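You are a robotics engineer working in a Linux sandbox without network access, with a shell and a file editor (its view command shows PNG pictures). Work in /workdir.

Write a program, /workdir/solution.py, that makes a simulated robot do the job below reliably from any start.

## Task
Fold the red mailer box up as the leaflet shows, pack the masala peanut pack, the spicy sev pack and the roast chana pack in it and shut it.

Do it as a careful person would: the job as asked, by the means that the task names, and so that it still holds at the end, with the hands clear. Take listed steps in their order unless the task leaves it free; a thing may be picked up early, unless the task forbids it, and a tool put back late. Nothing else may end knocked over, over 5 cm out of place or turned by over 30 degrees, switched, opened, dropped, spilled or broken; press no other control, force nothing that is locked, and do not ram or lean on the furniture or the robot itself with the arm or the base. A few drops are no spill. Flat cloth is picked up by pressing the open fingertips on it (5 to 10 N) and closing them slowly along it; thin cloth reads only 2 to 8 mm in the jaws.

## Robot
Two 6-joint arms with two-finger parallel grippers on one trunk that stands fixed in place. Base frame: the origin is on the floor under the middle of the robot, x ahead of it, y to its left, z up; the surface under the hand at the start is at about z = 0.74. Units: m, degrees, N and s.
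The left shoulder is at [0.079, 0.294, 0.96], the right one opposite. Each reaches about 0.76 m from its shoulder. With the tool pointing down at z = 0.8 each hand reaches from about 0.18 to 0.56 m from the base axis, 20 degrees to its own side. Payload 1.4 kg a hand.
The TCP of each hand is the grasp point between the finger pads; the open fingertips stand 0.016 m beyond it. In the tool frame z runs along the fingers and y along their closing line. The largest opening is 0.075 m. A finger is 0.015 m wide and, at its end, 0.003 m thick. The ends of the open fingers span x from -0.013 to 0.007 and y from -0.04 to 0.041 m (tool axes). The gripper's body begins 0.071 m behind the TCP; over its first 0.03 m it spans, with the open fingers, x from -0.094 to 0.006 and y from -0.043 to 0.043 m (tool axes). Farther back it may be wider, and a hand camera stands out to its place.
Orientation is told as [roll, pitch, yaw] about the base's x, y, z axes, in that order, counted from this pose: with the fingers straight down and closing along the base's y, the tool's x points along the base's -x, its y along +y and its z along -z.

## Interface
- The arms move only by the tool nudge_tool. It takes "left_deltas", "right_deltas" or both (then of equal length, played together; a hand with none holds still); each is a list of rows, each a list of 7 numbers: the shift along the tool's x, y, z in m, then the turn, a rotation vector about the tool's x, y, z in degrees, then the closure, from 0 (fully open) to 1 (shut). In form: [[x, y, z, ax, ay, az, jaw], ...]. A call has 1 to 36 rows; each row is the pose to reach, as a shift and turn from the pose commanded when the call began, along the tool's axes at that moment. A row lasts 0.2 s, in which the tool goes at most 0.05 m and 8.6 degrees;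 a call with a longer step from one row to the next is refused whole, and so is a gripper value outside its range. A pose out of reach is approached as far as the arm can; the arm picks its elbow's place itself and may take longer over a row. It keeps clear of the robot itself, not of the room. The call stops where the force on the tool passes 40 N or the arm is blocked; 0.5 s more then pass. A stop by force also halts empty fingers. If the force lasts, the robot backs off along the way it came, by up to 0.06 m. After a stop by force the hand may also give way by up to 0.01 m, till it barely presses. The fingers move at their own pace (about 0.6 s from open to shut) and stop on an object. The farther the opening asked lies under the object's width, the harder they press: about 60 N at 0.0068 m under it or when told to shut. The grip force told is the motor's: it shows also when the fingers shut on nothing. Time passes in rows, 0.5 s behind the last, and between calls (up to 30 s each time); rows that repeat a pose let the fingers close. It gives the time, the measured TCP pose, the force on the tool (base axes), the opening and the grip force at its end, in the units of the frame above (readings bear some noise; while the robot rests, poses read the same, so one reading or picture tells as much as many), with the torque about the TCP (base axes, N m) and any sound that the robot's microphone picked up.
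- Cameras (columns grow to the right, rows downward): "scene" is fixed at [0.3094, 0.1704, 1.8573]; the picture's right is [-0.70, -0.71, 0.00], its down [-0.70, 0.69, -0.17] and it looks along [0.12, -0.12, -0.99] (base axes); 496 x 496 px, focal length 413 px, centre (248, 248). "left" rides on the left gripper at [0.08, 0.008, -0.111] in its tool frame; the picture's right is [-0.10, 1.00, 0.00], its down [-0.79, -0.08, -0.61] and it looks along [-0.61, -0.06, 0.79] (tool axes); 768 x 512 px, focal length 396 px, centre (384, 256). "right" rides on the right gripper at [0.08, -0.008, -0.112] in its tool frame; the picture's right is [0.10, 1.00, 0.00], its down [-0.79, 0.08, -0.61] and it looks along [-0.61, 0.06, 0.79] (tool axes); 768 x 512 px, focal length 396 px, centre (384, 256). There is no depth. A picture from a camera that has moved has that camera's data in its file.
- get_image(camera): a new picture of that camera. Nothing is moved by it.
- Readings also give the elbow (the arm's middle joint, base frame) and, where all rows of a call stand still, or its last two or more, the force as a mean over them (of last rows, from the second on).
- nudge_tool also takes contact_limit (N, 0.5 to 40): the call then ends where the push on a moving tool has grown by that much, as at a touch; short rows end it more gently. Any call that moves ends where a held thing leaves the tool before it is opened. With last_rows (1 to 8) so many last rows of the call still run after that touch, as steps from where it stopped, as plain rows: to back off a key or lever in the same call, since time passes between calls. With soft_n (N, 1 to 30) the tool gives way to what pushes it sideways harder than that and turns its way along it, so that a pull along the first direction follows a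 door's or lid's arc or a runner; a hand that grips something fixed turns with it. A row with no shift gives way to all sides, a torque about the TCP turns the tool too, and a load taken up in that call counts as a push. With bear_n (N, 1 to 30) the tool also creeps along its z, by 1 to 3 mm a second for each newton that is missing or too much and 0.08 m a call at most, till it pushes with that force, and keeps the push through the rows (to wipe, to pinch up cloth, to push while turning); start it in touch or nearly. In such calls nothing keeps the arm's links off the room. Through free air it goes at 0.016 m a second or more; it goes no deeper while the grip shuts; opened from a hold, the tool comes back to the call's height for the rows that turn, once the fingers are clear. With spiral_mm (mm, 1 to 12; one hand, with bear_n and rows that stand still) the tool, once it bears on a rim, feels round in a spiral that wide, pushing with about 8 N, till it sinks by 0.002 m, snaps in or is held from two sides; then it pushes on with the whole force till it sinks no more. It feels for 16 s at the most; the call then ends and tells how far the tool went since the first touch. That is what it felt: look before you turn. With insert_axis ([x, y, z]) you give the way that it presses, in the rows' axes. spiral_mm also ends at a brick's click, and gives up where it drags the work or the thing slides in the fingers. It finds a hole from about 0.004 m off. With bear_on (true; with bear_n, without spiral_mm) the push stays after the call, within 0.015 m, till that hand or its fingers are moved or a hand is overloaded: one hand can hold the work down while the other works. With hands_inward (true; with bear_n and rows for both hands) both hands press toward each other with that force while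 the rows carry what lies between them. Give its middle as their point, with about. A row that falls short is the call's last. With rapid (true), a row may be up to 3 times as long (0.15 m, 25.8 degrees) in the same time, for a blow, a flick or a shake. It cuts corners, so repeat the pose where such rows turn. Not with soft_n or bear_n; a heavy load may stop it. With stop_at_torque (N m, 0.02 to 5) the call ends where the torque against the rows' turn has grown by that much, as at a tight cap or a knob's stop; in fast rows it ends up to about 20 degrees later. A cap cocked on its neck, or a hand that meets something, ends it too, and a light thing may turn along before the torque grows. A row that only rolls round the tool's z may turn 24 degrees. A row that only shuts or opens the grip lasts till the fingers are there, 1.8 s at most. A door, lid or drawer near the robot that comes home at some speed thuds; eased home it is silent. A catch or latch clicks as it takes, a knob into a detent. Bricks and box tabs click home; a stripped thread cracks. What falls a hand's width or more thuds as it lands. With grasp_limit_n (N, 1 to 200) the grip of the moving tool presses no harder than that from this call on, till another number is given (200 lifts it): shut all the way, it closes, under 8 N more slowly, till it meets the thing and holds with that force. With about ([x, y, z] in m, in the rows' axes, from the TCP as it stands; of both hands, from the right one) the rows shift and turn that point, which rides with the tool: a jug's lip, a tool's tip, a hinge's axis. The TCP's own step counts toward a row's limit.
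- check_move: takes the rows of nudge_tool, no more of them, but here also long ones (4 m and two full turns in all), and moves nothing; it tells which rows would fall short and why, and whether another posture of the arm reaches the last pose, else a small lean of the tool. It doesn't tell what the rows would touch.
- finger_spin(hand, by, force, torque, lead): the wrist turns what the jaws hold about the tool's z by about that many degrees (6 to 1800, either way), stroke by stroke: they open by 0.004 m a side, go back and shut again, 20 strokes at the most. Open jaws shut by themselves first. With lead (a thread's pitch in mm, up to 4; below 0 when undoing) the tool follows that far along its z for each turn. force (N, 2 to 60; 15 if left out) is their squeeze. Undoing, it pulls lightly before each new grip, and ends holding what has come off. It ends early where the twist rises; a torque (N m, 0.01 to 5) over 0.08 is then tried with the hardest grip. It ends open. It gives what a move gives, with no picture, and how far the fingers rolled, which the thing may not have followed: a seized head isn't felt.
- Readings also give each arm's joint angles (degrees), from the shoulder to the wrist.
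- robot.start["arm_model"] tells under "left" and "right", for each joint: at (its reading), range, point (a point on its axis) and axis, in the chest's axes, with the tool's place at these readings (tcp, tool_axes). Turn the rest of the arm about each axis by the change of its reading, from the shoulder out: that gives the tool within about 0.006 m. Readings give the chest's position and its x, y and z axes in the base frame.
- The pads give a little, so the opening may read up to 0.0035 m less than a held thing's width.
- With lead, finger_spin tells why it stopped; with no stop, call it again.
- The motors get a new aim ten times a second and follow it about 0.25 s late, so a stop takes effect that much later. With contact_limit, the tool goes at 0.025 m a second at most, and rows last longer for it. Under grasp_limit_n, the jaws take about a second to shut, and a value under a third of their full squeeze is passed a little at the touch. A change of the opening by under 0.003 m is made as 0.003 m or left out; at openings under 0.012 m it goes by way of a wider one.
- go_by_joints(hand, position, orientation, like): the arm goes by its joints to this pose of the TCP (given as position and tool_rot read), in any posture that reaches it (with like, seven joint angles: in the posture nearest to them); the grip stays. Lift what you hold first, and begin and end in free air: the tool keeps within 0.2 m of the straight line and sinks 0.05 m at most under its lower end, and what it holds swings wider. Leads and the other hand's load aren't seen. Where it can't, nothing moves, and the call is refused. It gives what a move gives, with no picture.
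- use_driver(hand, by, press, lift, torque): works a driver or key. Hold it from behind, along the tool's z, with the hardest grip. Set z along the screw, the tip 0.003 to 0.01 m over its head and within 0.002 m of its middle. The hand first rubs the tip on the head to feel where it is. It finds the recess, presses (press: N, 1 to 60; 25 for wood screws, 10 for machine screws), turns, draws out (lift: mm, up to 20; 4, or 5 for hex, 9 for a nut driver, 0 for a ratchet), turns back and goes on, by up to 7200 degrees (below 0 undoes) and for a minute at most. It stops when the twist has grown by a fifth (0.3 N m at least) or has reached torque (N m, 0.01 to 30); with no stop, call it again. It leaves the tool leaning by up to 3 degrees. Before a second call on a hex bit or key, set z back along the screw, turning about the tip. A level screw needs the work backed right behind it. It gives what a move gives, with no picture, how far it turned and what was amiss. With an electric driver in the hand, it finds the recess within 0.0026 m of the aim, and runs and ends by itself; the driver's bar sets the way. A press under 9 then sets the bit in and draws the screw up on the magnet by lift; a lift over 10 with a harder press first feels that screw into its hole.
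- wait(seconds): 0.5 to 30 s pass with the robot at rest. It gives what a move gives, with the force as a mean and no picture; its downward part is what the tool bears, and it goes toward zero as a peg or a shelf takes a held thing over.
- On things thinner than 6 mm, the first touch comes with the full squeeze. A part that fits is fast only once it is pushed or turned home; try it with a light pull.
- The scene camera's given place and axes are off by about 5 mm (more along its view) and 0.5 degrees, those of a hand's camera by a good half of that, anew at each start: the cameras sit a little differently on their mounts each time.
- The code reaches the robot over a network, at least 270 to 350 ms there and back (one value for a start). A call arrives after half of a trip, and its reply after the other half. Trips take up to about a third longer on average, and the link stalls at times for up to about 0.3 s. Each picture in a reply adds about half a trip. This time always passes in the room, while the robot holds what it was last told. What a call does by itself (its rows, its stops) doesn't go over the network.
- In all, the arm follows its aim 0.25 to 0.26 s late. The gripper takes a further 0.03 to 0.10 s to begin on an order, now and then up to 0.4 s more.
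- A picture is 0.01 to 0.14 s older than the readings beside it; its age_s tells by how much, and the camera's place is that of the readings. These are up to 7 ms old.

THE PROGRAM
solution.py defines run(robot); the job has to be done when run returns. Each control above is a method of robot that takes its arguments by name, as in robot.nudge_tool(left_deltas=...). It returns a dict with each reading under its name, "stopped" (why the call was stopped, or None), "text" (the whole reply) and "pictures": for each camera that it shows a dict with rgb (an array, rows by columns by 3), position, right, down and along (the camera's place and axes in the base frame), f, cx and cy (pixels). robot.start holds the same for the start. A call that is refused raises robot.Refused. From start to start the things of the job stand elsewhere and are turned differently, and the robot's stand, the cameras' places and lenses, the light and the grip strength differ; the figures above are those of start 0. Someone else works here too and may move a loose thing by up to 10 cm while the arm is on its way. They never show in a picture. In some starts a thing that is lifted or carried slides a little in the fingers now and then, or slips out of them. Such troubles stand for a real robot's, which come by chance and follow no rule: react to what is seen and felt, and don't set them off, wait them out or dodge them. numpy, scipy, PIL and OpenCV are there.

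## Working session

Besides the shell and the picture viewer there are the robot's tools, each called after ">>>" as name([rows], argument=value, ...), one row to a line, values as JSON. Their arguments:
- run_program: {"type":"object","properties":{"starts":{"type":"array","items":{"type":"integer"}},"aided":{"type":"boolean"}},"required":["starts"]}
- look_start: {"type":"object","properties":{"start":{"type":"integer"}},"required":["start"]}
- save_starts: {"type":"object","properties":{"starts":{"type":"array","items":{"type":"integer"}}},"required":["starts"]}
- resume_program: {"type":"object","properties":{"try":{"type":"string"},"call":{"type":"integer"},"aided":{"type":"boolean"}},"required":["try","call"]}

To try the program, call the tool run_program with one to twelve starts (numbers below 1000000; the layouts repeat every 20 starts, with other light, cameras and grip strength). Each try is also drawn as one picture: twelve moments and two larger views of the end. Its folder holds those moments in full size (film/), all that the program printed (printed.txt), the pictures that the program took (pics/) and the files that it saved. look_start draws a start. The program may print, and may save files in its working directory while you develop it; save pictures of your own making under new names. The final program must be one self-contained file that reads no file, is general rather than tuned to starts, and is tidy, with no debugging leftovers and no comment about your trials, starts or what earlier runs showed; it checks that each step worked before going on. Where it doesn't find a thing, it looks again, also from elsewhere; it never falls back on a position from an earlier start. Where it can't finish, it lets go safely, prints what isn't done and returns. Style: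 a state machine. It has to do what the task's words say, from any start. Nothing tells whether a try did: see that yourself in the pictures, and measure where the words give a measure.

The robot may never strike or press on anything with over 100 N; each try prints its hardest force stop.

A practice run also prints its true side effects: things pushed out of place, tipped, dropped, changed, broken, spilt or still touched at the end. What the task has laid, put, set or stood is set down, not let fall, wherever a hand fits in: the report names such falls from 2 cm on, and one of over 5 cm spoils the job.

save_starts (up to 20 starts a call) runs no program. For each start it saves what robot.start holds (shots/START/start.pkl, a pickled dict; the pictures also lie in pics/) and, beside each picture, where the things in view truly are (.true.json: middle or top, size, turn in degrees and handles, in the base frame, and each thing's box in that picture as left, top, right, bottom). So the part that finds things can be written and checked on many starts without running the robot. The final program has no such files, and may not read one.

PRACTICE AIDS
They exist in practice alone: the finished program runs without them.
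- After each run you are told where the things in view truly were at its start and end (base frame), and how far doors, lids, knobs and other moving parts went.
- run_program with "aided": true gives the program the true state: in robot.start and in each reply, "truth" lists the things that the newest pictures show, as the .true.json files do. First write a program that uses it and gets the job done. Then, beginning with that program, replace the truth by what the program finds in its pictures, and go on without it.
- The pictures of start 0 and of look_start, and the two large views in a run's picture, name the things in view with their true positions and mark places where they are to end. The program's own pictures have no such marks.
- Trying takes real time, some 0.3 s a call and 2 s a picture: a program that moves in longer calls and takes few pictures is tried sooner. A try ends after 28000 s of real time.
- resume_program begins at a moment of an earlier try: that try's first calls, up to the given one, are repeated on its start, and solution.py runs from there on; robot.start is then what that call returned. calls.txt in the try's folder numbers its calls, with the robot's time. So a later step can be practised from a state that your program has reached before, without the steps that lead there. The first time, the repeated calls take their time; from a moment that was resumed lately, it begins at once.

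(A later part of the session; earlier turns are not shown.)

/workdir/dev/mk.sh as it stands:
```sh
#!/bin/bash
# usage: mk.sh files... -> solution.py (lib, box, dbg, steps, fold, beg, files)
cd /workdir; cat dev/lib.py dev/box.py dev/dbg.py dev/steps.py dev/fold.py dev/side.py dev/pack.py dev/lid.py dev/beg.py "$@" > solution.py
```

```bash
cd /workdir; sed -n 540,800p src/d_job.py
```

```text
            self.seat_tabs(hand)
        self.touch_top(hand, lambda across, z: self.box.aim((8, SIDE[hand] * (87 + across), z), tool(0, 72), gap=5))
        for force in (10, 20, 28):
            self.lean(hand, force)
        self.lift(hand)
        if self.is_locked(hand):
            self.pressed.add(hand)

    # ---- the flaps of the lid

    def on_lid(self, panel, angles, point, R, push=(0, 0, 0), **more):
        """An aim in a panel's flat coordinates, with the tool turned as if the panel stood upright."""
        frame, shift = self.box.panel(panel, angles)
        return self.box.aim(frame @ vec(*point) + shift, frame @ rot(EY, 90) @ R, frame @ vec(*push), **more)

    def wring(self, hand, aim, first, most, rest):
        """Pinch a flap, turn it over its crease and let it come back to where it rests."""
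        arms = self.arms
        arms.swing(**{hand: [aim(first, 70).but(gap=52)]})
        arms.move(hand, aim(first), pace=30)
        self.pinch(hand, 30)
        arms.move(hand, *map(aim, np.r_[np.linspace(first, most, 15)[1:], np.linspace(most, rest, 7)[1:]]))
        arms.jaws(hand, 22)
        arms.move(hand, aim(rest, 52), pace=30)

    def fold_wing(self, hand):
        """Fold a wing so far onto the lid that it springs back to square."""
        arms, s, name, R = self.arms, SIDE[hand], f'{hand} wing', tool(-SIDE[hand] * 88, 13)

        def held(angle, out=0):
            return self.on_lid(name, {name: angle}, (184, s * (110 + out), CARD / 2), tool(-s * 90, 18))

        def astride(angle, gap, push=0, radius=39):
            along, normal = vec(0, s * cosd(angle), sind(angle)), vec(0, -s * sind(angle), cosd(angle))
            return self.on_lid('lid', {}, vec(184, s * 81.6, CARD / 2) + radius * along - CARD / 2 * normal, R,
                               push * normal, at=(0, -np.sign(R[0, 1]) * gap / 2, 16), gap=gap)

        self.eyes.expect({name: 88}, 12)
        self.eyes.expect({'lid': self.box.angles['lid']}, 8)
        if self.box.angles[name] < 30:
            self.wring(hand, held, self.box.angles[name], 95, 50)
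            arms.move(hand, astride(20, 50, 0, 85), pace=25)
        else:
            arms.swing(**{hand: [astride(20, 50, 0, 85)]})
        arms.move(hand, astride(25, 50, 0, 55), pace=25)
        arms.move(hand, *[astride(*row) for row in (
            (45, 60, 0), (60, 62, 0.5), (75, 62, 1), (90, 58, 2), (105, 52, 2.5), (120, 44, 2), (135, 36, 1.5),
            (150, 26, 1), (168, 12, 0))], pace=12, rest=2)
        deeper = self.on_lid('lid', {}, (184, s * 40, CARD), R, gap=10)
        arms.move(hand, astride(150, 30), deeper.but(gap=30), deeper, pace=12, rest=2)
        arms.move(hand, astride(150, 35), astride(120, 60), astride(90, 70), astride(70, 70, 0, 50),
                  astride(35, 70, 0, 88), pace=22)

    def fold_right_wing(self):
        self.carry_by_side(FLAP_POSE['right'])
        self.lean('left', 12)
        self.fold_wing('right')
        self.park('right')
        self.carry('left', FLAP_POSE['left'])
        self.let_go('left')

    def fold_left_wing(self):
        self.hold_front(90)
        self.fold_wing('left')
        self.let_go('right')

    def fold_tuck(self):
        """Fold the tuck flap only half, so that it will spring against the front wall and hold the lid."""
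        lid = self.box.angles['lid']

        def held(angle, out=0):
            return self.on_lid('tuck', {'tuck': angle, 'lid': np.interp(angle, (0, 70), (lid, -28))},
                               (254 + out * sind(25), 54 + out * cosd(25), CARD / 2), tool(-90, 25))

        self.hold_front(90)
        self.eyes.expect({'tuck': 52})
        self.eyes.expect({'lid': lid}, 8)
        self.wring('left', held, self.box.angles['tuck'], 105, 54)
        self.let_go('right')

    # ---- packing

    def find_pack(self, name):
        """Find a pack, and look at it closely from a side that shows all of it."""
        for camera in ('scene', 'right', 'left'):
            view = self.eyes.take(camera)
            places = pack_spot(name, view, view.eye(self.eyes.errors))[0]
            if len(places) > 300:
                break
        require(len(places) > 300, f'the {name} is not to be seen')
        for azimuth, slope in ((80, 80), (45, 85), (100, 60), (10, 85)):
            aim = gaze(places.mean(0), azimuth, slope, 0, 300)
            if leeway('right', aim) > 2:
                self.arms.swing(right=[aim])
                view = self.eyes.take('right')
                pose = pack_pose(name, view, view.eye(self.eyes.errors))
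                if pose:
                    return pose
        raise Trouble(f'the {name} is not in plain view')

    def pick(self, name):
        arms, (place, yaw) = self.arms, self.find_pack(name)
        grip = Aim(place + 5 * EZ, pack_grip(place, yaw))
        arms.swing(right=[grip.shifted(85 * EZ, gap=64)])
        view = self.eyes.take('right')
        again = pack_pose(name, view, view.eye(self.eyes.errors))
        if again:
            require(np.linalg.norm(again[0] - place) < 15, f'the {name} has been moved')
            grip = grip.but(point=again[0] + 5 * EZ)
        arms.move('right', grip.shifted(27 * EZ), grip.but(pace=7), pace=25, rest=1)
        arms.jaws('right', 0, 16)
        require(abs(arms.width('right') - 41) < 5, f'the {name} is not between the fingers')
        arms.move('right', grip.shifted(15 * EZ, pace=8), grip.shifted(110 * EZ), holding=True)

    def in_box(self, y, z, **more):
        """The aim that leads the right hand into the box, past its lid."""
        return self.box.aim((np.interp(z, (20, 80, 125), (3, -4, -30)), y, z), tool(0, 65), **more)

    def stow(self, name):
        arms, y = self.arms, PLACES_IN_BOX[name]
        self.hover('right', self.in_box(y, 125))
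        require(arms.width('right') > 30, f'the {name} has slipped from the fingers')
        arms.move('right', self.in_box(y, 80), self.in_box(y, 30), self.in_box(y, CARD + 4, push=-1.5 * EZ, pace=7),
                  pace=25, rest=1, holding=True)
        arms.jaws('right', arms.width('right') + 7)
        arms.move('right', self.in_box(y, 35, pace=10), self.in_box(y, 80), self.in_box(y, 125))

    def make_room(self):
        """Spread the two packs in the box apart with the backs of the fingers."""
        arms = self.arms
        self.hover('right', self.in_box(0, 125, gap=0))
        arms.move('right', self.in_box(0, 80), self.in_box(0, 30), self.in_box(0, CARD + 4, pace=7), pace=25, rest=1)
        arms.move('right', *[self.in_box(0, CARD + 4, gap=gap) for gap in (12, 20, 28, 36, 44, 52, 52, 44)])
        arms.move('right', self.in_box(0, 35, pace=10), self.in_box(0, 80), self.in_box(0, 125))

    def is_in_box(self, name):
        self.arms.swing(right=[gaze(self.box.origin, 50, 78, 0, 290)])
        view = self.eyes.take('right')
        places = pack_spot(name, view, view.eye(self.eyes.errors))[0]
        return len(places) > 300 and np.all(np.abs(self.box.local(places.mean(0))[:2]) < (45, 80))

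    def pack(self, name):
        if not (self.repeats and self.is_in_box(name)):
            if not PLACES_IN_BOX[name]:
                self.make_room()
            self.park('right')
            self.pick(name)
            self.stow(name)
            require(self.is_in_box(name), f'the {name} is not in the box')
        self.packed.add(name)

    # ---- shutting

    def shut(self):
        """Bring the lid down in the fork of the open fingers, which bends the tuck flap in behind the front wall."""
        arms, box = self.arms, self.box

        def fork(lid):
            return rot(EY, np.interp(lid, (0, 45), (8, -10))) @ tool(-90, np.interp(lid, (0, 50), (45, 60)))

        def on_tuck(lid, tuck, push=0, off=0):
            R, t = box.panel('tuck', {'lid': lid, 'tuck': tuck})
            return box.aim(R @ vec(270.7, 10, -1 - off) + t, fork(lid), push * R[:, 2], at=(0, -30, 16), gap=60)

        def on_top(lid, push, gap=OPEN):
            R, t = box.panel('lid', {'lid': lid})
            return box.aim(R @ vec(185.7, 10, -1) + t, fork(lid), push * R[:, 2], at=(0, gap / 2, 16), gap=gap)

        self.touch_top('right', lambda across, z: box.aim((15, -87.5 - across, z), rot(EX, 35) @ tool(0, 75), gap=0))
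        self.lean('right', 10)
        self.lean('right', 20)
        require(box.local(arms.where('right'))[2] > 58, 'the finger has slid off the right side')
        lid, tuck = box.angles['lid'], box.angles['tuck']
        first = on_tuck(lid, tuck, off=22)
        self.eyes.expect({'lid': 91, 'tuck': 88}, 12)
        arms.swing(left=[first.shifted(box.R @ vec(0, 110, 45), gap=60), first.shifted(35 * EZ)])
        arms.move('left', first, pace=20)
        arms.move('left', on_tuck(lid, tuck, 0.5), *[on_tuck(*row) for row in (
            (0, tuck + 4, 1), (15, 60, 1.5), (28, 70, 2.2)) if row[0] > lid], pace=12)
        arms.move('left', *[on_tuck(*row) for row in (
            (36, 82, 3), (42, 95, 3.6), (47, 106, 4), (52, 113, 4))], pace=10)
        arms.move('left', on_tuck(58, 113, 4), on_tuck(66, 108, 4), pace=8)
        arms.move('left', on_top(72, 3.5, 68), on_top(80, 4), on_top(88, 6), pace=8)
        arms.move('left', on_top(90, 12), pace=8, rest=2)
        arms.move('left', on_top(88, 0), on_top(70, 0), on_top(70, 0).shifted(60 * EZ, pace=30), pace=8)
        self.lift('right')
        arms.swing(**{hand: [gaze(box.origin + 45 * EZ, -SIDE[hand] * 75, 45, 0, 340)] for hand in HANDS})
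        self.eyes.look('scene', *HANDS)


# ------------------------------------------------------------------------------- state machine

# A state has the pose that the box is brought to first, what is then done, and the test that it is done.
State = namedtuple('State', 'name pose act is_done')


def side_states(side):
    return (State(f'close the {side} side', SIDE_POSE[side] if side == 'left' else None,
                  lambda job: job.close_side(side), lambda job: job.is_closed(side)),
            State(f'lock the {side} side', SIDE_POSE[side],
                  lambda job: job.press_side(side), lambda job: side in job.pressed))


def pack_state(name):
    return State(f'pack the {name}', FLAP_POSE['left'], lambda job: job.pack(name), lambda job: name in job.packed)


STATES = (
    State('find the blank', None, Job.survey, lambda job: job.found),
    State('prop the lid up', WALL_POSE, Job.prop_lid, lambda job: job.is_folded(back=7) or job.is_folded(front=25)),
    State('fold the front wall', WALL_POSE, Job.fold_front,
          lambda job: job.is_folded(front=79) or job.is_folded(back=50)),
    State('fold the back wall', WALL_POSE, Job.fold_back,
          lambda job: job.is_folded(back=82 if job.box.pose[2] > 45 else 50)),
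    *side_states('left'),
    *side_states('right'),
    State('fold the right wing', None, Job.fold_right_wing, lambda job: job.is_folded(right_wing=78)),
    State('fold the left wing', FLAP_POSE['left'], Job.fold_left_wing, lambda job: job.is_folded(left_wing=78)),
    State('fold the tuck flap', FLAP_POSE['left'], Job.fold_tuck, lambda job: job.is_folded(tuck=30)),
    *map(pack_state, TINTS),
    State('shut the lid', FLAP_POSE['left'], Job.shut, Job.is_shut))
BACK_OFF = State('back off', None, Job.back_off, None)
TRIES = 4


def run(robot):
    """Always take up the first state that is not done; after trouble, back off and look first."""
    job, tries, state = Job(robot), Counter(), STATES[0]
    while state and tries[state.name] < TRIES:
        job.repeats = tries[state.name]
        tries[state.name] += 1
        try:
            job.bring_box(state.pose)
            state.act(job)
            if state is not BACK_OFF:
                job.inspect()
        except Trouble as trouble:
            print(f'Trouble while trying to {state.name}: {trouble}')
            state = BACK_OFF
        else:
            tries[BACK_OFF.name] = 0
            state = next((state for state in STATES if not state.is_done(job)), None)
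    left = [state.name for state in STATES if not state.is_done(job)]
    print('Not done: ' + ', '.join(left) if left else 'The box is folded, packed and shut.')
```

```bash
cd /workdir; cat src/a_arms.py
```

```text
"""Fold the red mailer box up, pack the three snack packs in it and shut it.

Lengths are in mm, angles in degrees and forces in N; only the calls to the robot use metres.
The box frame has its origin under the middle of the base, X towards the lid and Y to the left.
"""
import re
from collections import Counter, namedtuple
from dataclasses import dataclass, replace

import cv2
import numpy as np
from scipy.ndimage import map_coordinates
from scipy.optimize import least_squares
from scipy.spatial.distance import cdist
from scipy.spatial.transform import Rotation


class Trouble(Exception):
    """A step did not go as planned."""


# ------------------------------------------------------------------------------------ geometry

def vec(*values):
    return np.array(values, float)


def unit(v):
    return v / np.linalg.norm(v)


def sind(angle):
    return np.sin(np.radians(angle))


def cosd(angle):
    return np.cos(np.radians(angle))


def heading(v):
    return np.degrees(np.arctan2(v[1], v[0]))


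def turn(v):
    """The rotation matrix of a rotation vector."""
    angle = np.linalg.norm(v)
    if angle < 1e-9:
        return np.eye(3)
    K = np.array([[0, -v[2], v[1]], [v[2], 0, -v[0]], [-v[1], v[0], 0]]) / angle
    return np.eye(3) + sind(angle) * K + (1 - cosd(angle)) * K @ K


def rot(axis, angle):
    return turn(unit(axis) * angle)


def turn_of(R):
    return Rotation.from_matrix(R).as_rotvec(degrees=True)


EX, EY, EZ = np.eye(3)
TABLE = 740.0


# ---------------------------------------------------------------------------------------- arms

HANDS = ('left', 'right')
SIDE = {'left': 1, 'right': -1}
OPEN = 75.0
TIP = vec(0, 0, 16)
DOWN = np.diag([-1.0, 1, -1])
JOINT_LOW = vec(-148, -88, 2, -88, 2, -118)
JOINT_HIGH = vec(173, 118, 175, 88, 178, 118)
JOINT_STIFFNESS = vec(80, 80, 80, 10, 10, 10) * 1000  # N mm per radian


def tool(azimuth, slope, roll=0):
    """Fingers towards the azimuth, sloping down; without roll they close level, camera behind."""
    return rot(EZ, azimuth) @ rot(EY, slope - 90) @ DOWN @ rot(EZ, roll)


def foot(hand):
    """Where the arm's first axis passes the shoulder."""
    return vec(60, 300 * SIDE[hand], 960)


def forward(hand, q):
    """The TCP, the tool's axes, and a point and the axis of each joint."""
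    s = SIDE[hand]
    out = vec(cosd(q[0]), -s * sind(q[0]), 0)
    across = vec(-out[1], out[0], 0)

    def link(angle):
        return sind(angle) * out + cosd(angle) * EZ

    shoulder = foot(hand) + 20 * out
    elbow = shoulder + 264 * link(q[1])
    bend = elbow + 245 * link(q[1] + q[2]) + 60 * link(q[1] + q[2] - 90)
    pitch = q[1] + q[2] + q[3]
    wrist, up = bend + 74 * link(pitch), link(pitch - 90)
    z = rot(s * up, q[4] - 90) @ link(pitch)
    x = rot(-s * z, q[5]) @ -up
    points = np.array([foot(hand), shoulder, elbow, bend, wrist, wrist])
    axes = np.array([-s * EZ, across, across, across, s * up, -s * z])
    return wrist + 166 * z + 44 * x, np.c_[x, np.cross(z, x), z], points, axes


def inverse(hand, tcp, R):
    """The joint angles for a pose of the tool; one that is too far gives a stretched arm."""
    s, z = SIDE[hand], R[:, 2]
    wrist = tcp + R @ vec(-44, 0, -166) - foot(hand)
    out = unit(wrist * (1, 1, 0))
    pitch = np.arctan2(-z[2], z @ out)
    r, h = wrist @ out - 20 - 74 * np.cos(pitch), wrist[2] + 74 * np.sin(pitch)
    upper, fore, span = 264, np.hypot(245, 60), np.hypot(r, h)
    first = np.arctan2(h, r) + np.arccos(np.clip(
        (upper ** 2 + span ** 2 - fore ** 2) / (2 * upper * span), -1, 1))
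    second = np.arctan2(h - upper * np.sin(first), r - upper * np.cos(first)) - np.arctan2(60, 245)
    unrolled = -(np.sin(pitch) * out + np.cos(pitch) * EZ)
    return np.degrees([
        -s * np.arctan2(out[1], out[0]), np.pi / 2 - first, first - second, pitch + second,
        np.pi / 2 + s * np.arcsin(np.clip(z @ np.cross(EZ, out), -1, 1)),
        -s * np.arctan2(np.cross(unrolled, R[:, 0]) @ z, unrolled @ R[:, 0])])


def read_pose(reading, hand):
    R = Rotation.from_euler('xyz', reading[hand + '_tool_rot'], degrees=True).as_matrix() @ DOWN
    return vec(*reading[hand + '_position']) * 1000, R


def read_joints(reading, hand):
    return np.delete(reading[hand + '_joint angles'], 2)


def true_pose(reading, hand, offset):
    """The pose of the tool, given how far each joint is from its reading."""
    q, (p, R) = read_joints(reading, hand), read_pose(reading, hand)
    (p0, R0), (p1, R1) = forward(hand, q)[:2], forward(hand, q + offset)[:2]
    return p + p1 - p0, R1 @ R0.T @ R


@dataclass
class Aim:
    """Where the point `at` of the tool is to be, how the tool is turned, and what it pushes with.

    gap is the opening of the jaws (None keeps it) and pace the longest row on the way there.
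    """
    point: np.ndarray
    R: np.ndarray
    at: np.ndarray = (0, 0, 16)
    push: np.ndarray = (0, 0, 0)
    gap: float = None
    pace: float = None

    def __post_init__(self):
        self.point, self.at, self.push = vec(*self.point), vec(*self.at), vec(*self.push)

    @property
    def tcp(self):
        return self.point - self.R @ self.at

    def but(self, **changes):
        return replace(self, **{'gap': None, 'pace': None, **changes})

    def shifted(self, by, **changes):
        return self.but(point=self.point + by, **changes)

    def turned(self, pivot, R, **changes):
        return self.but(point=pivot + R @ (self.point - pivot), R=R @ self.R, **changes)


def leeway(hand, aim):
    """How many degrees the aim leaves to a joint's limit or to a nearly stretched elbow."""
    q = inverse(hand, aim.tcp, aim.R)
    return min((q - JOINT_LOW).min(), (JOINT_HIGH - q).min(), q[2] - 25)


class Arms:
    """Moves the two soft arms by aims in true room coordinates."""

    def __init__(self, robot):
        self.robot, self.reading = robot, robot.start
        self.offset = {hand: np.zeros(6) for hand in HANDS}
        self.sent = {hand: read_pose(self.reading, hand) for hand in HANDS}
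        self.gap = {hand: min(OPEN, self.width(hand)) for hand in HANDS}
        self.aim = {hand: Aim(*self.sent[hand], at=(0, 0, 0)) for hand in HANDS}
        self.unsure, self.clicks = set(HANDS), 0

    def width(self, hand):
        return self.reading[hand + '_grip_width'] * 1000

    def here(self, hand, **changes):
        """The hand's last aim, moved to where the hand has got to and without a push."""
        p, R = true_pose(self.reading, hand, self.offset[hand])
        return self.aim[hand].but(**{'point': p + R @ self.aim[hand].at, 'push': (0, 0, 0), **changes})

    def where(self, hand):
        return self.here(hand).point

    def joints(self, hand, aim):
        """Joint angles for an aim; at a joint's limit the tool leans so as to keep to the point."""
        low, high = JOINT_LOW + self.offset[hand], JOINT_HIGH + self.offset[hand]
        low[2] = 20
        q = inverse(hand, aim.tcp, aim.R)
        if np.all((low < q) & (q < high)):
            return q

        def miss(q):
            p, R = forward(hand, q)[:2]
            return np.r_[p + R @ aim.at - aim.point, 0.5 * turn_of(R @ aim.R.T)]

        best = least_squares(miss, np.clip(q, low + 1, high - 1), bounds=(low, high), xtol=1e-4)
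        if np.linalg.norm(best.fun[3:]) > 0.5 * 20:
            raise Trouble(f'the {hand} hand cannot reach {aim.point.round()}')
        return best.x

    def command(self, hand, aim):
        """The pose to ask for, so that the joints give way to the aim under its push."""
        q = self.joints(hand, aim)
        _, _, points, axes = forward(hand, q)
        give = np.degrees(np.cross(axes, aim.point - points) @ aim.push / JOINT_STIFFNESS)
        return forward(hand, np.clip(q + give - self.offset[hand], JOINT_LOW, JOINT_HIGH))[:2]

    def rows(self, hand, aims, pace, bend):
        """The poses and openings, row by row, that lead through the aims."""
        rows, (p0, R0), gap0 = [], self.sent[hand], self.gap[hand]
        for aim in aims:
            p, R = self.command(hand, aim)
            gap, v = gap0 if aim.gap is None else aim.gap, turn_of(R0.T @ R)
            n = int(np.ceil(max(1, np.linalg.norm(p - p0) / (aim.pace or pace), np.linalg.norm(v) / bend)))
            rows += [(p0 + (p - p0) * k, R0 @ turn(v * k), gap0 + (gap - gap0) * k)
                     for k in np.arange(1, n + 1) / n]
            p0, R0, gap0 = p, R, gap
        return rows

    def play(self, paths, pace=40, bend=8, rest=0, **options):
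        """Take the hands through their aims side by side."""
        rows = {hand: self.rows(hand, aims, pace, bend) for hand, aims in paths.items()}
        self.aim.update({hand: aims[-1] for hand, aims in paths.items()})
        count = max(map(len, rows.values())) + rest
        for hand in rows:
            rows[hand] += rows[hand][-1:] * (count - len(rows[hand]))
        self.send(rows, count, **options)

    def send(self, rows, count, holding=False, **options):
        """Send rows; a stop is trouble, unless card merely slid from between the fingers."""
        done = 0
        while done < count:
            last, deltas = min(done + 36, count), {}
            for hand in rows:
                p0, R0 = self.sent[hand]
                deltas[hand + '_deltas'] = [
                    np.r_[R0.T @ (p - p0) / 1000, turn_of(R0.T @ R), np.clip(1 - gap / OPEN, 0, 1)].tolist()
                    for p, R, gap in rows[hand][done:last]]
            try:
                self.reading = self.robot.nudge_tool(**deltas, **options)
            except self.robot.Refused as refusal:
                raise Trouble(f'a move was refused: {refusal}')
            self.clicks += str(self.reading.get('heard')).count('click')
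            stop = self.reading['stopped'] or '; '.join(
                f'{key}: {text}' for key, text in self.reading.items() if 'reach' in key)
            slid = 'left the tool' in stop and not holding and re.search(r'row (\d+)', stop)
            if slid:
                last, holding = done + max(0, int(slid[1]) - 1), True
            for hand in rows:
                p, R, self.gap[hand] = rows[hand][max(0, last - 1)]
                self.sent[hand] = read_pose(self.reading, hand) if stop else (p, R)
            if stop:
                self.unsure |= set(rows)
                if not slid:
                    raise Trouble(stop)
            done = last

    def move(self, hand, *aims, **how):
        self.play({hand: aims}, **how)

    def jaws(self, hand, gap, force=200):
        """Open or shut the fingers where they are, and wait for them."""
        self.send({hand: [(*self.sent[hand], gap)]}, 1, grasp_limit_n=force)

    def settle(self, hand):
        """Command the pose that the hand has, so that later shifts count from a known pose."""
        p, R = read_pose(self.reading, hand)
        angles = Rotation.from_matrix(R @ DOWN).as_euler('xyz', degrees=True)
        try:
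            self.reading = self.robot.go_by_joints(
                hand=hand, position=(p / 1000).tolist(), orientation=angles.tolist(),
                like=list(self.reading[hand + '_joint angles']))
        except self.robot.Refused:
            return
        self.sent[hand] = p, R
        self.unsure.discard(hand)

    def swing(self, **goals):
        """Move through free air, along straight lines in the joints."""
        paths = {}
        for hand, aims in goals.items():
            if hand in self.unsure:
                self.settle(hand)
            q0, paths[hand] = inverse(hand, *self.sent[hand]) + self.offset[hand], []
            for aim in aims:
                q, (p0, R0) = self.joints(hand, aim), forward(hand, q0)[:2]
                n = int(np.ceil(max(1, np.linalg.norm(aim.tcp - p0) / 38, np.abs(q - q0).max() / 10,
                                    np.linalg.norm(turn_of(R0.T @ aim.R)) / 7.4)))
                paths[hand] += [Aim(*forward(hand, q0 + (q - q0) * k / n)[:2], (0, 0, 0), gap=aim.gap)
                                for k in range(1, n)] + [aim]
                q0 = q
        self.play(paths, pace=49, bend=8.5)
```

```bash
cd /workdir; cat src/b_box.py; cat t/hook.py; cat t/mk.sh; ls runs | tail -12
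```

```text
# ----------------------------------------------------------------------------------------- box

CARD = 2.7
HALF_X, HALF_Y = 56.4, 93.2


def cut_blank():
    """For each panel its parent, its crease (axis and place) and its outline in the flat blank."""
    def mirrored(half):
        return half + [(x, -y) for x, y in half[::-1]]

    notch = [(-121.6 + 10 * sind(a), 10 * cosd(a)) for a in (0, 25, 50, 75)]
    corner = [(264 + 25 * sind(a), 52 + 25 * cosd(a)) for a in (0, 22, 45, 68, 90)]
    panels = {
        'base': (None, None, mirrored([(-HALF_X, HALF_Y), (HALF_X, HALF_Y)])),
        'front': ('base', (0, -HALF_X), mirrored([(-HALF_X, 89.8), (-121.6, 89.8)] + notch)),
        'back': ('base', (0, HALF_X), mirrored([(HALF_X, 89.8), (121.7, 89.8)])),
        'lid': ('back', (0, 121.7), mirrored([(121.7, 81.6), (230.7, 81.6)])),
        'tuck': ('lid', (0, 230.7), mirrored([(230.7, 77)] + corner))}
    ear = [(60, 89.8), (60, 139), (63, 142), (104, 142), (117.3, 118), (119.5, 89.8)]
    wing = [(123, 81.6), (128, 100), (138, 113), (151, 124.5), (171, 137), (204, 137), (223.5, 81.6)]
    for side, s in SIDE.items():
        for name, parent, crease, outline in (
                ('front ear', 'front', 89.8, [(-x, y) for x, y in ear]),
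                ('back ear', 'back', 89.8, ear),
                ('wing', 'lid', 81.6, wing),
                ('outer', 'base', HALF_Y, [(-58.2, HALF_Y), (-58.2, 158.3), (58.2, 158.3), (58.2, HALF_Y)]),
                ('top', f'{side} outer', 158.3, [(-54, 158.3), (-54, 165.3), (54, 165.3), (54, 158.3)]),
                ('inner', f'{side} top', 165.3, [(-54, 165.3), (-51, 228.3), (51, 228.3), (54, 165.3)])):
            panels[f'{side} {name}'] = parent, (1, s * crease), [(x, s * y) for x, y in outline]
    return panels


def crease_of(name):
    """A point of the panel's crease in the flat blank, and the way from it into the panel."""
    axis, place = PANELS[name][1]
    out = np.eye(3)[axis] * np.sign(place)
    return out * abs(place) + EZ * CARD / 2, out


PANELS = cut_blank()
NAMES = list(PANELS)
CREASES = {name: (crease_of(name)[0], np.cross(crease_of(name)[1], EZ)) for name in NAMES[1:]}


def fold(angles):
    """For each panel the turn and shift that take its flat coordinates to the box frame."""
    frames = {'base': (np.eye(3), np.zeros(3))}
    for name, (point, axis) in CREASES.items():
        R, t = frames[PANELS[name][0]]
        bend = turn(axis * angles.get(name, 0))
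        frames[name] = R @ bend, t + R @ (point - bend @ point)
    return frames


class Box:
    """Where the box stands and how far each crease is folded."""

    def __init__(self, x, y, yaw):
        self.angles = dict.fromkeys(CREASES, 0.0)
        self.place(x, y, yaw)

    def place(self, x, y, yaw):
        self.pose, self.origin, self.R = vec(x, y, yaw), vec(x, y, TABLE), rot(EZ, yaw)

    def world(self, point):
        return self.origin + self.R @ vec(*point)

    def local(self, point):
        return self.R.T @ (point - self.origin)

    def panel(self, name, angles=()):
        """The frame of a panel, with some creases taken to be folded otherwise."""
        return fold({**self.angles, **dict(angles)})[name]

    def aim(self, point, R, push=(0, 0, 0), **more):
        """An aim that is given in the box frame."""
        return Aim(self.world(point), self.R @ R, push=self.R @ vec(*push), **more)


# ================================================================= development hooks (not in the final file)
import inspect as _inspect, pickle as _pickle, time as _time, traceback as _tb
np.set_printoptions(precision=1,suppress=True,linewidth=250)
_LOG=open('log.txt','w'); CTX={'n':0,'truth':{},'lags':[],'looks':[]}
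_print=print
def log(*a): _print(*a,file=_LOG); _LOG.flush()
TN={'front wall':'front','back wall':'back','lid':'lid','tuck flap':'tuck'}
for _s in HANDS:
    for _a,_b in(('front ear','front ear'),('back ear','back ear'),('outer wall','outer'),('wall top','top'),('inner wall','inner'),('lid wing','wing')): TN[f'{_s} {_a}']=f'{_s} {_b}'
SHORT={n:(n.split()[0][0].upper()+''.join(w[0] for w in n.split()[1:]) if ' ' in n else n) for n in CREASES}
def _tag():
    f=_inspect.currentframe().f_back.f_back; out=[]
    while f:
        if f.f_code.co_qualname.startswith('Job.') and '<' not in f.f_code.co_qualname: out.append(f'{f.f_code.co_name}:{f.f_lineno-JOB0}')
        f=f.f_back
    return '/'.join(out[:2])
class Counted:
    def __init__(s,robot): s._r=robot
    def __getattr__(s,k):
        v=getattr(s._r,k)
        if k in('start','Refused'): return v
        def call(**a):
            CTX['n']+=1; r=v(**a)
            if k=='get_image':
                CTX['truth'].update({t['name']:t for t in r.get('truth') or []})
            else:
                CTX['truth']={}
                ex={k:v for k,v in r.items() if not any(k==h+'_'+x for h in HANDS for x in ('position','tool_rot','wrist_force','wrist_torque','grip_width','grip_force','joint angles','elbow')) and k not in('text','time','truth','pictures','chest position','chest axes') and 'allow a turn' not in k and 'mean force' not in k and k!='stops so far' and v}
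                if ex: log('  !',CTX['n'],_tag(),str(ex)[:260])
            return r
        return call
def true_box():
    T=CTX['truth']; ang={TN[n[15:]]:t['now'] for n,t in T.items() if 'now' in t}; b=T.get('red mailer box'); box=CTX['job'].box
    return ang,(vec(b['centre'][0]*1000,b['centre'][1]*1000,box.pose[2]+(b['yaw']+90-box.pose[2]+90)%180-90,b['tilt']) if b else None)
def peek(cam='scene',tag=''):
    if not CFG.get('aided',1): return
    CTX['job'].eyes.robot.get_image(camera=cam); ang,b=true_box()
    log('  SEE',f"#{CTX['n']}",tag,b,' '.join(f'{SHORT[k]}{v:.0f}' for k,v in ang.items() if abs(v)>.6))
_play,_look,_take,_fit,_jaws=Arms.play,Eyes.look,Eyes.take,Eyes.fit,Arms.jaws
def play(self,paths,**o):
    tag=_tag(); before={h:read_joints(self.reading,h) for h in HANDS}; sent=dict(self.sent); rows={h:self.rows(h,a,o.get('pace',40),o.get('bend',8)) for h,a in paths.items()}
    try: return _play(self,paths,**o)
    finally:
        box=CTX['job'].box; free=_inspect.currentframe().f_back.f_code.co_name=='swing'
        for h in paths:
            w=self.where(h); e=box.R.T@(w-self.aim[h].point); q,qc=read_joints(self.reading,h),inverse(h,*self.sent[h])
            CTX['lags'].append(dict(hand=h,tag=tag,free=free,q=q,before=before[h],path=np.array([inverse(h,*sent[h])]+[inverse(h,p,R) for p,R,_ in rows[h]]),push=self.aim[h].push,F=self.reading[h+'_wrist_force'],qi=inverse(h,*read_pose(self.reading,h))))
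            log(f"{'s' if free else 'm'} #{CTX['n']} {tag} {h[0]} at{box.local(w).round().astype(int)} e{e.round().astype(int)} w{self.width(h):.0f}")
        for k,cam in CFG.get('peek',{}).items():
            if not free and tag.startswith(k): peek(cam if cam!='hand' else list(paths)[0],tag)
def jaws(self,hand,*a):
    r=_jaws(self,hand,*a); log(f"j #{CTX['n']} {_tag()} {hand[0]} {a} w{self.width(hand):.1f}"); return r
def take(self,camera):
    v=_take(self,camera); v.n=CTX['n']; return v
def fit(self,views,prior,spread):
    r=_fit(self,views,prior,spread); CTX['match']=CTX.get('match','')+f' {r[0]:.2f}'
    CTX['looks'].append(dict(views=[(v.n,v.camera,{k:x for k,x in v.reading.items() if k not in('pictures','arm_model','truth','text')}) for v in views],prior=prior,spread=spread,cov=self.covariance,state=r.state,match=r.match,truth=true_box(),tag=_tag())); return r
def look(self,*c,**k):
    CTX['match']=''; unsure=[n for n,d in self.doubt.items() if d>3.01]
    try: return _look(self,*c,**k)
    finally:
        ang,b=true_box(); A=self.box.angles
        s=' '.join(f'{SHORT[n]}{A[n]:.0f}'+(f'({ang[n]:.0f})' if n in ang and abs(ang[n]-A[n])>2 else '')+(f'~{self.doubt[n]:.0f}' if self.doubt[n]>3.5 else '') for n in CREASES if n in unsure or n in ang and abs(ang[n]-A[n])>5)
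        log(f"L #{CTX['n']} {_tag()} {''.join(x[0] for x in c)}{CTX['match']} {self.box.pose.round().astype(int)}",'' if b is None else f'd{self.box.pose-b[:3]}'+(f' tilt{b[3]}' if b[3] else ''),s)
Arms.play,Eyes.look,Eyes.take,Eyes.fit,Arms.jaws=play,look,take,fit,jaws
def _dump(job):
    plain=lambda o:{k:v for k,v in vars(o).items() if k not in('robot','arms','box','eyes','views')}
    a=plain(job.arms); a['aim']={h:vars(x) for h,x in a['aim'].items()}; a['reading']={k:v for k,v in a['reading'].items() if k not in('pictures','arm_model')}
    return dict(n=CTX['n'],arms=a,box=plain(job.box),eyes=plain(job.eyes),job=plain(job))
_init,_run,_bring=Job.__init__,run,Job.bring_box
INDEX={s.name:k for k,s in enumerate(STATES)}
def init(self,robot):
    _init(self,robot); CTX['job']=self
    if CFG.get('resume'):
        d=_pickle.load(open('/workdir/runs/%s/state%s.pkl'%CFG['resume'][:2],'rb')); CTX['n']=d['n']; K=CFG['resume'][-1]
        self.found,self.pressed,self.packed=K>0,{s for s,k in(('left',5),('right',7)) if K>k},set(list(TINTS)[:max(0,K-11)])
        for o,k in((self.arms,'arms'),(self.box,'box'),(self.eyes,'eyes'),(self,'job')): vars(o).update(d[k])
        self.arms.aim={h:Aim(**x) for h,x in self.arms.aim.items()}; exec(CFG.get('set',''))
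def bring(job,pose):
    name=_inspect.currentframe().f_back.f_locals['state'].name; k=INDEX.get(name,-1); seen=CTX.setdefault('dumped',Counter())
    log(f"== {k if k>=0 else 99} {name} #{CTX['n']} t{job.arms.reading['time']:.0f} real{_time.time()-T0:.0f}")
    _pickle.dump(_dump(job),open(f"state{k if k>=0 else 99}{'_%d'%seen[k] if seen[k] else ''}.pkl",'wb')); seen[k]+=1
    if k>CFG.get('last',99): raise StopIteration
    _bring(job,pose)
Job.__init__,Job.bring_box=init,bring
def print(*a): log('  PRINT',*a); _print(*a)
T0=_time.time()
if CFG.get('resume'): STATES=STATES[CFG['resume'][-1]:]
TRIES=CFG.get('tries',TRIES)
def run(robot):
    try: _run(Counted(robot)); log('END')
    except StopIteration: log('STOP')
    except Exception: log(_tb.format_exc()); raise
    finally:
        j=CTX['job']; log(f"t{j.arms.reading['time']:.0f} real{_time.time()-T0:.0f} calls{CTX['n']} off",j.arms.offset['left'],j.arms.offset['right'])
        _pickle.dump({k:CTX[k] for k in('lags','looks')},open('data.pkl','wb'))
#!/bin/bash
# mk.sh "dict(last=3, resume=('076_start0',4), peek={'flick':'hand'})" [extra.py] -> solution.py with hooks;  mk.sh final -> without
cd /workdir; cat src/*.py > solution.py
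if [ "$1" != final ]; then
  printf "\n\nCFG=%s\nJOB0=%d\n" "${1:-{\}}" $(cat src/[abc]*.py | wc -l) >> solution.py
  [ -n "$2" ] && cat "$2" >> solution.py
  cat t/hook.py >> solution.py
fi
python -c "compile(open('solution.py').read(),'s','exec')"
python t/smoke.py
090_start13
090_start14
090_start15
090_start16
091_start11
091_start13
091_start14
091_start16
091_start17
091_start18
091_start19
091_start8
```

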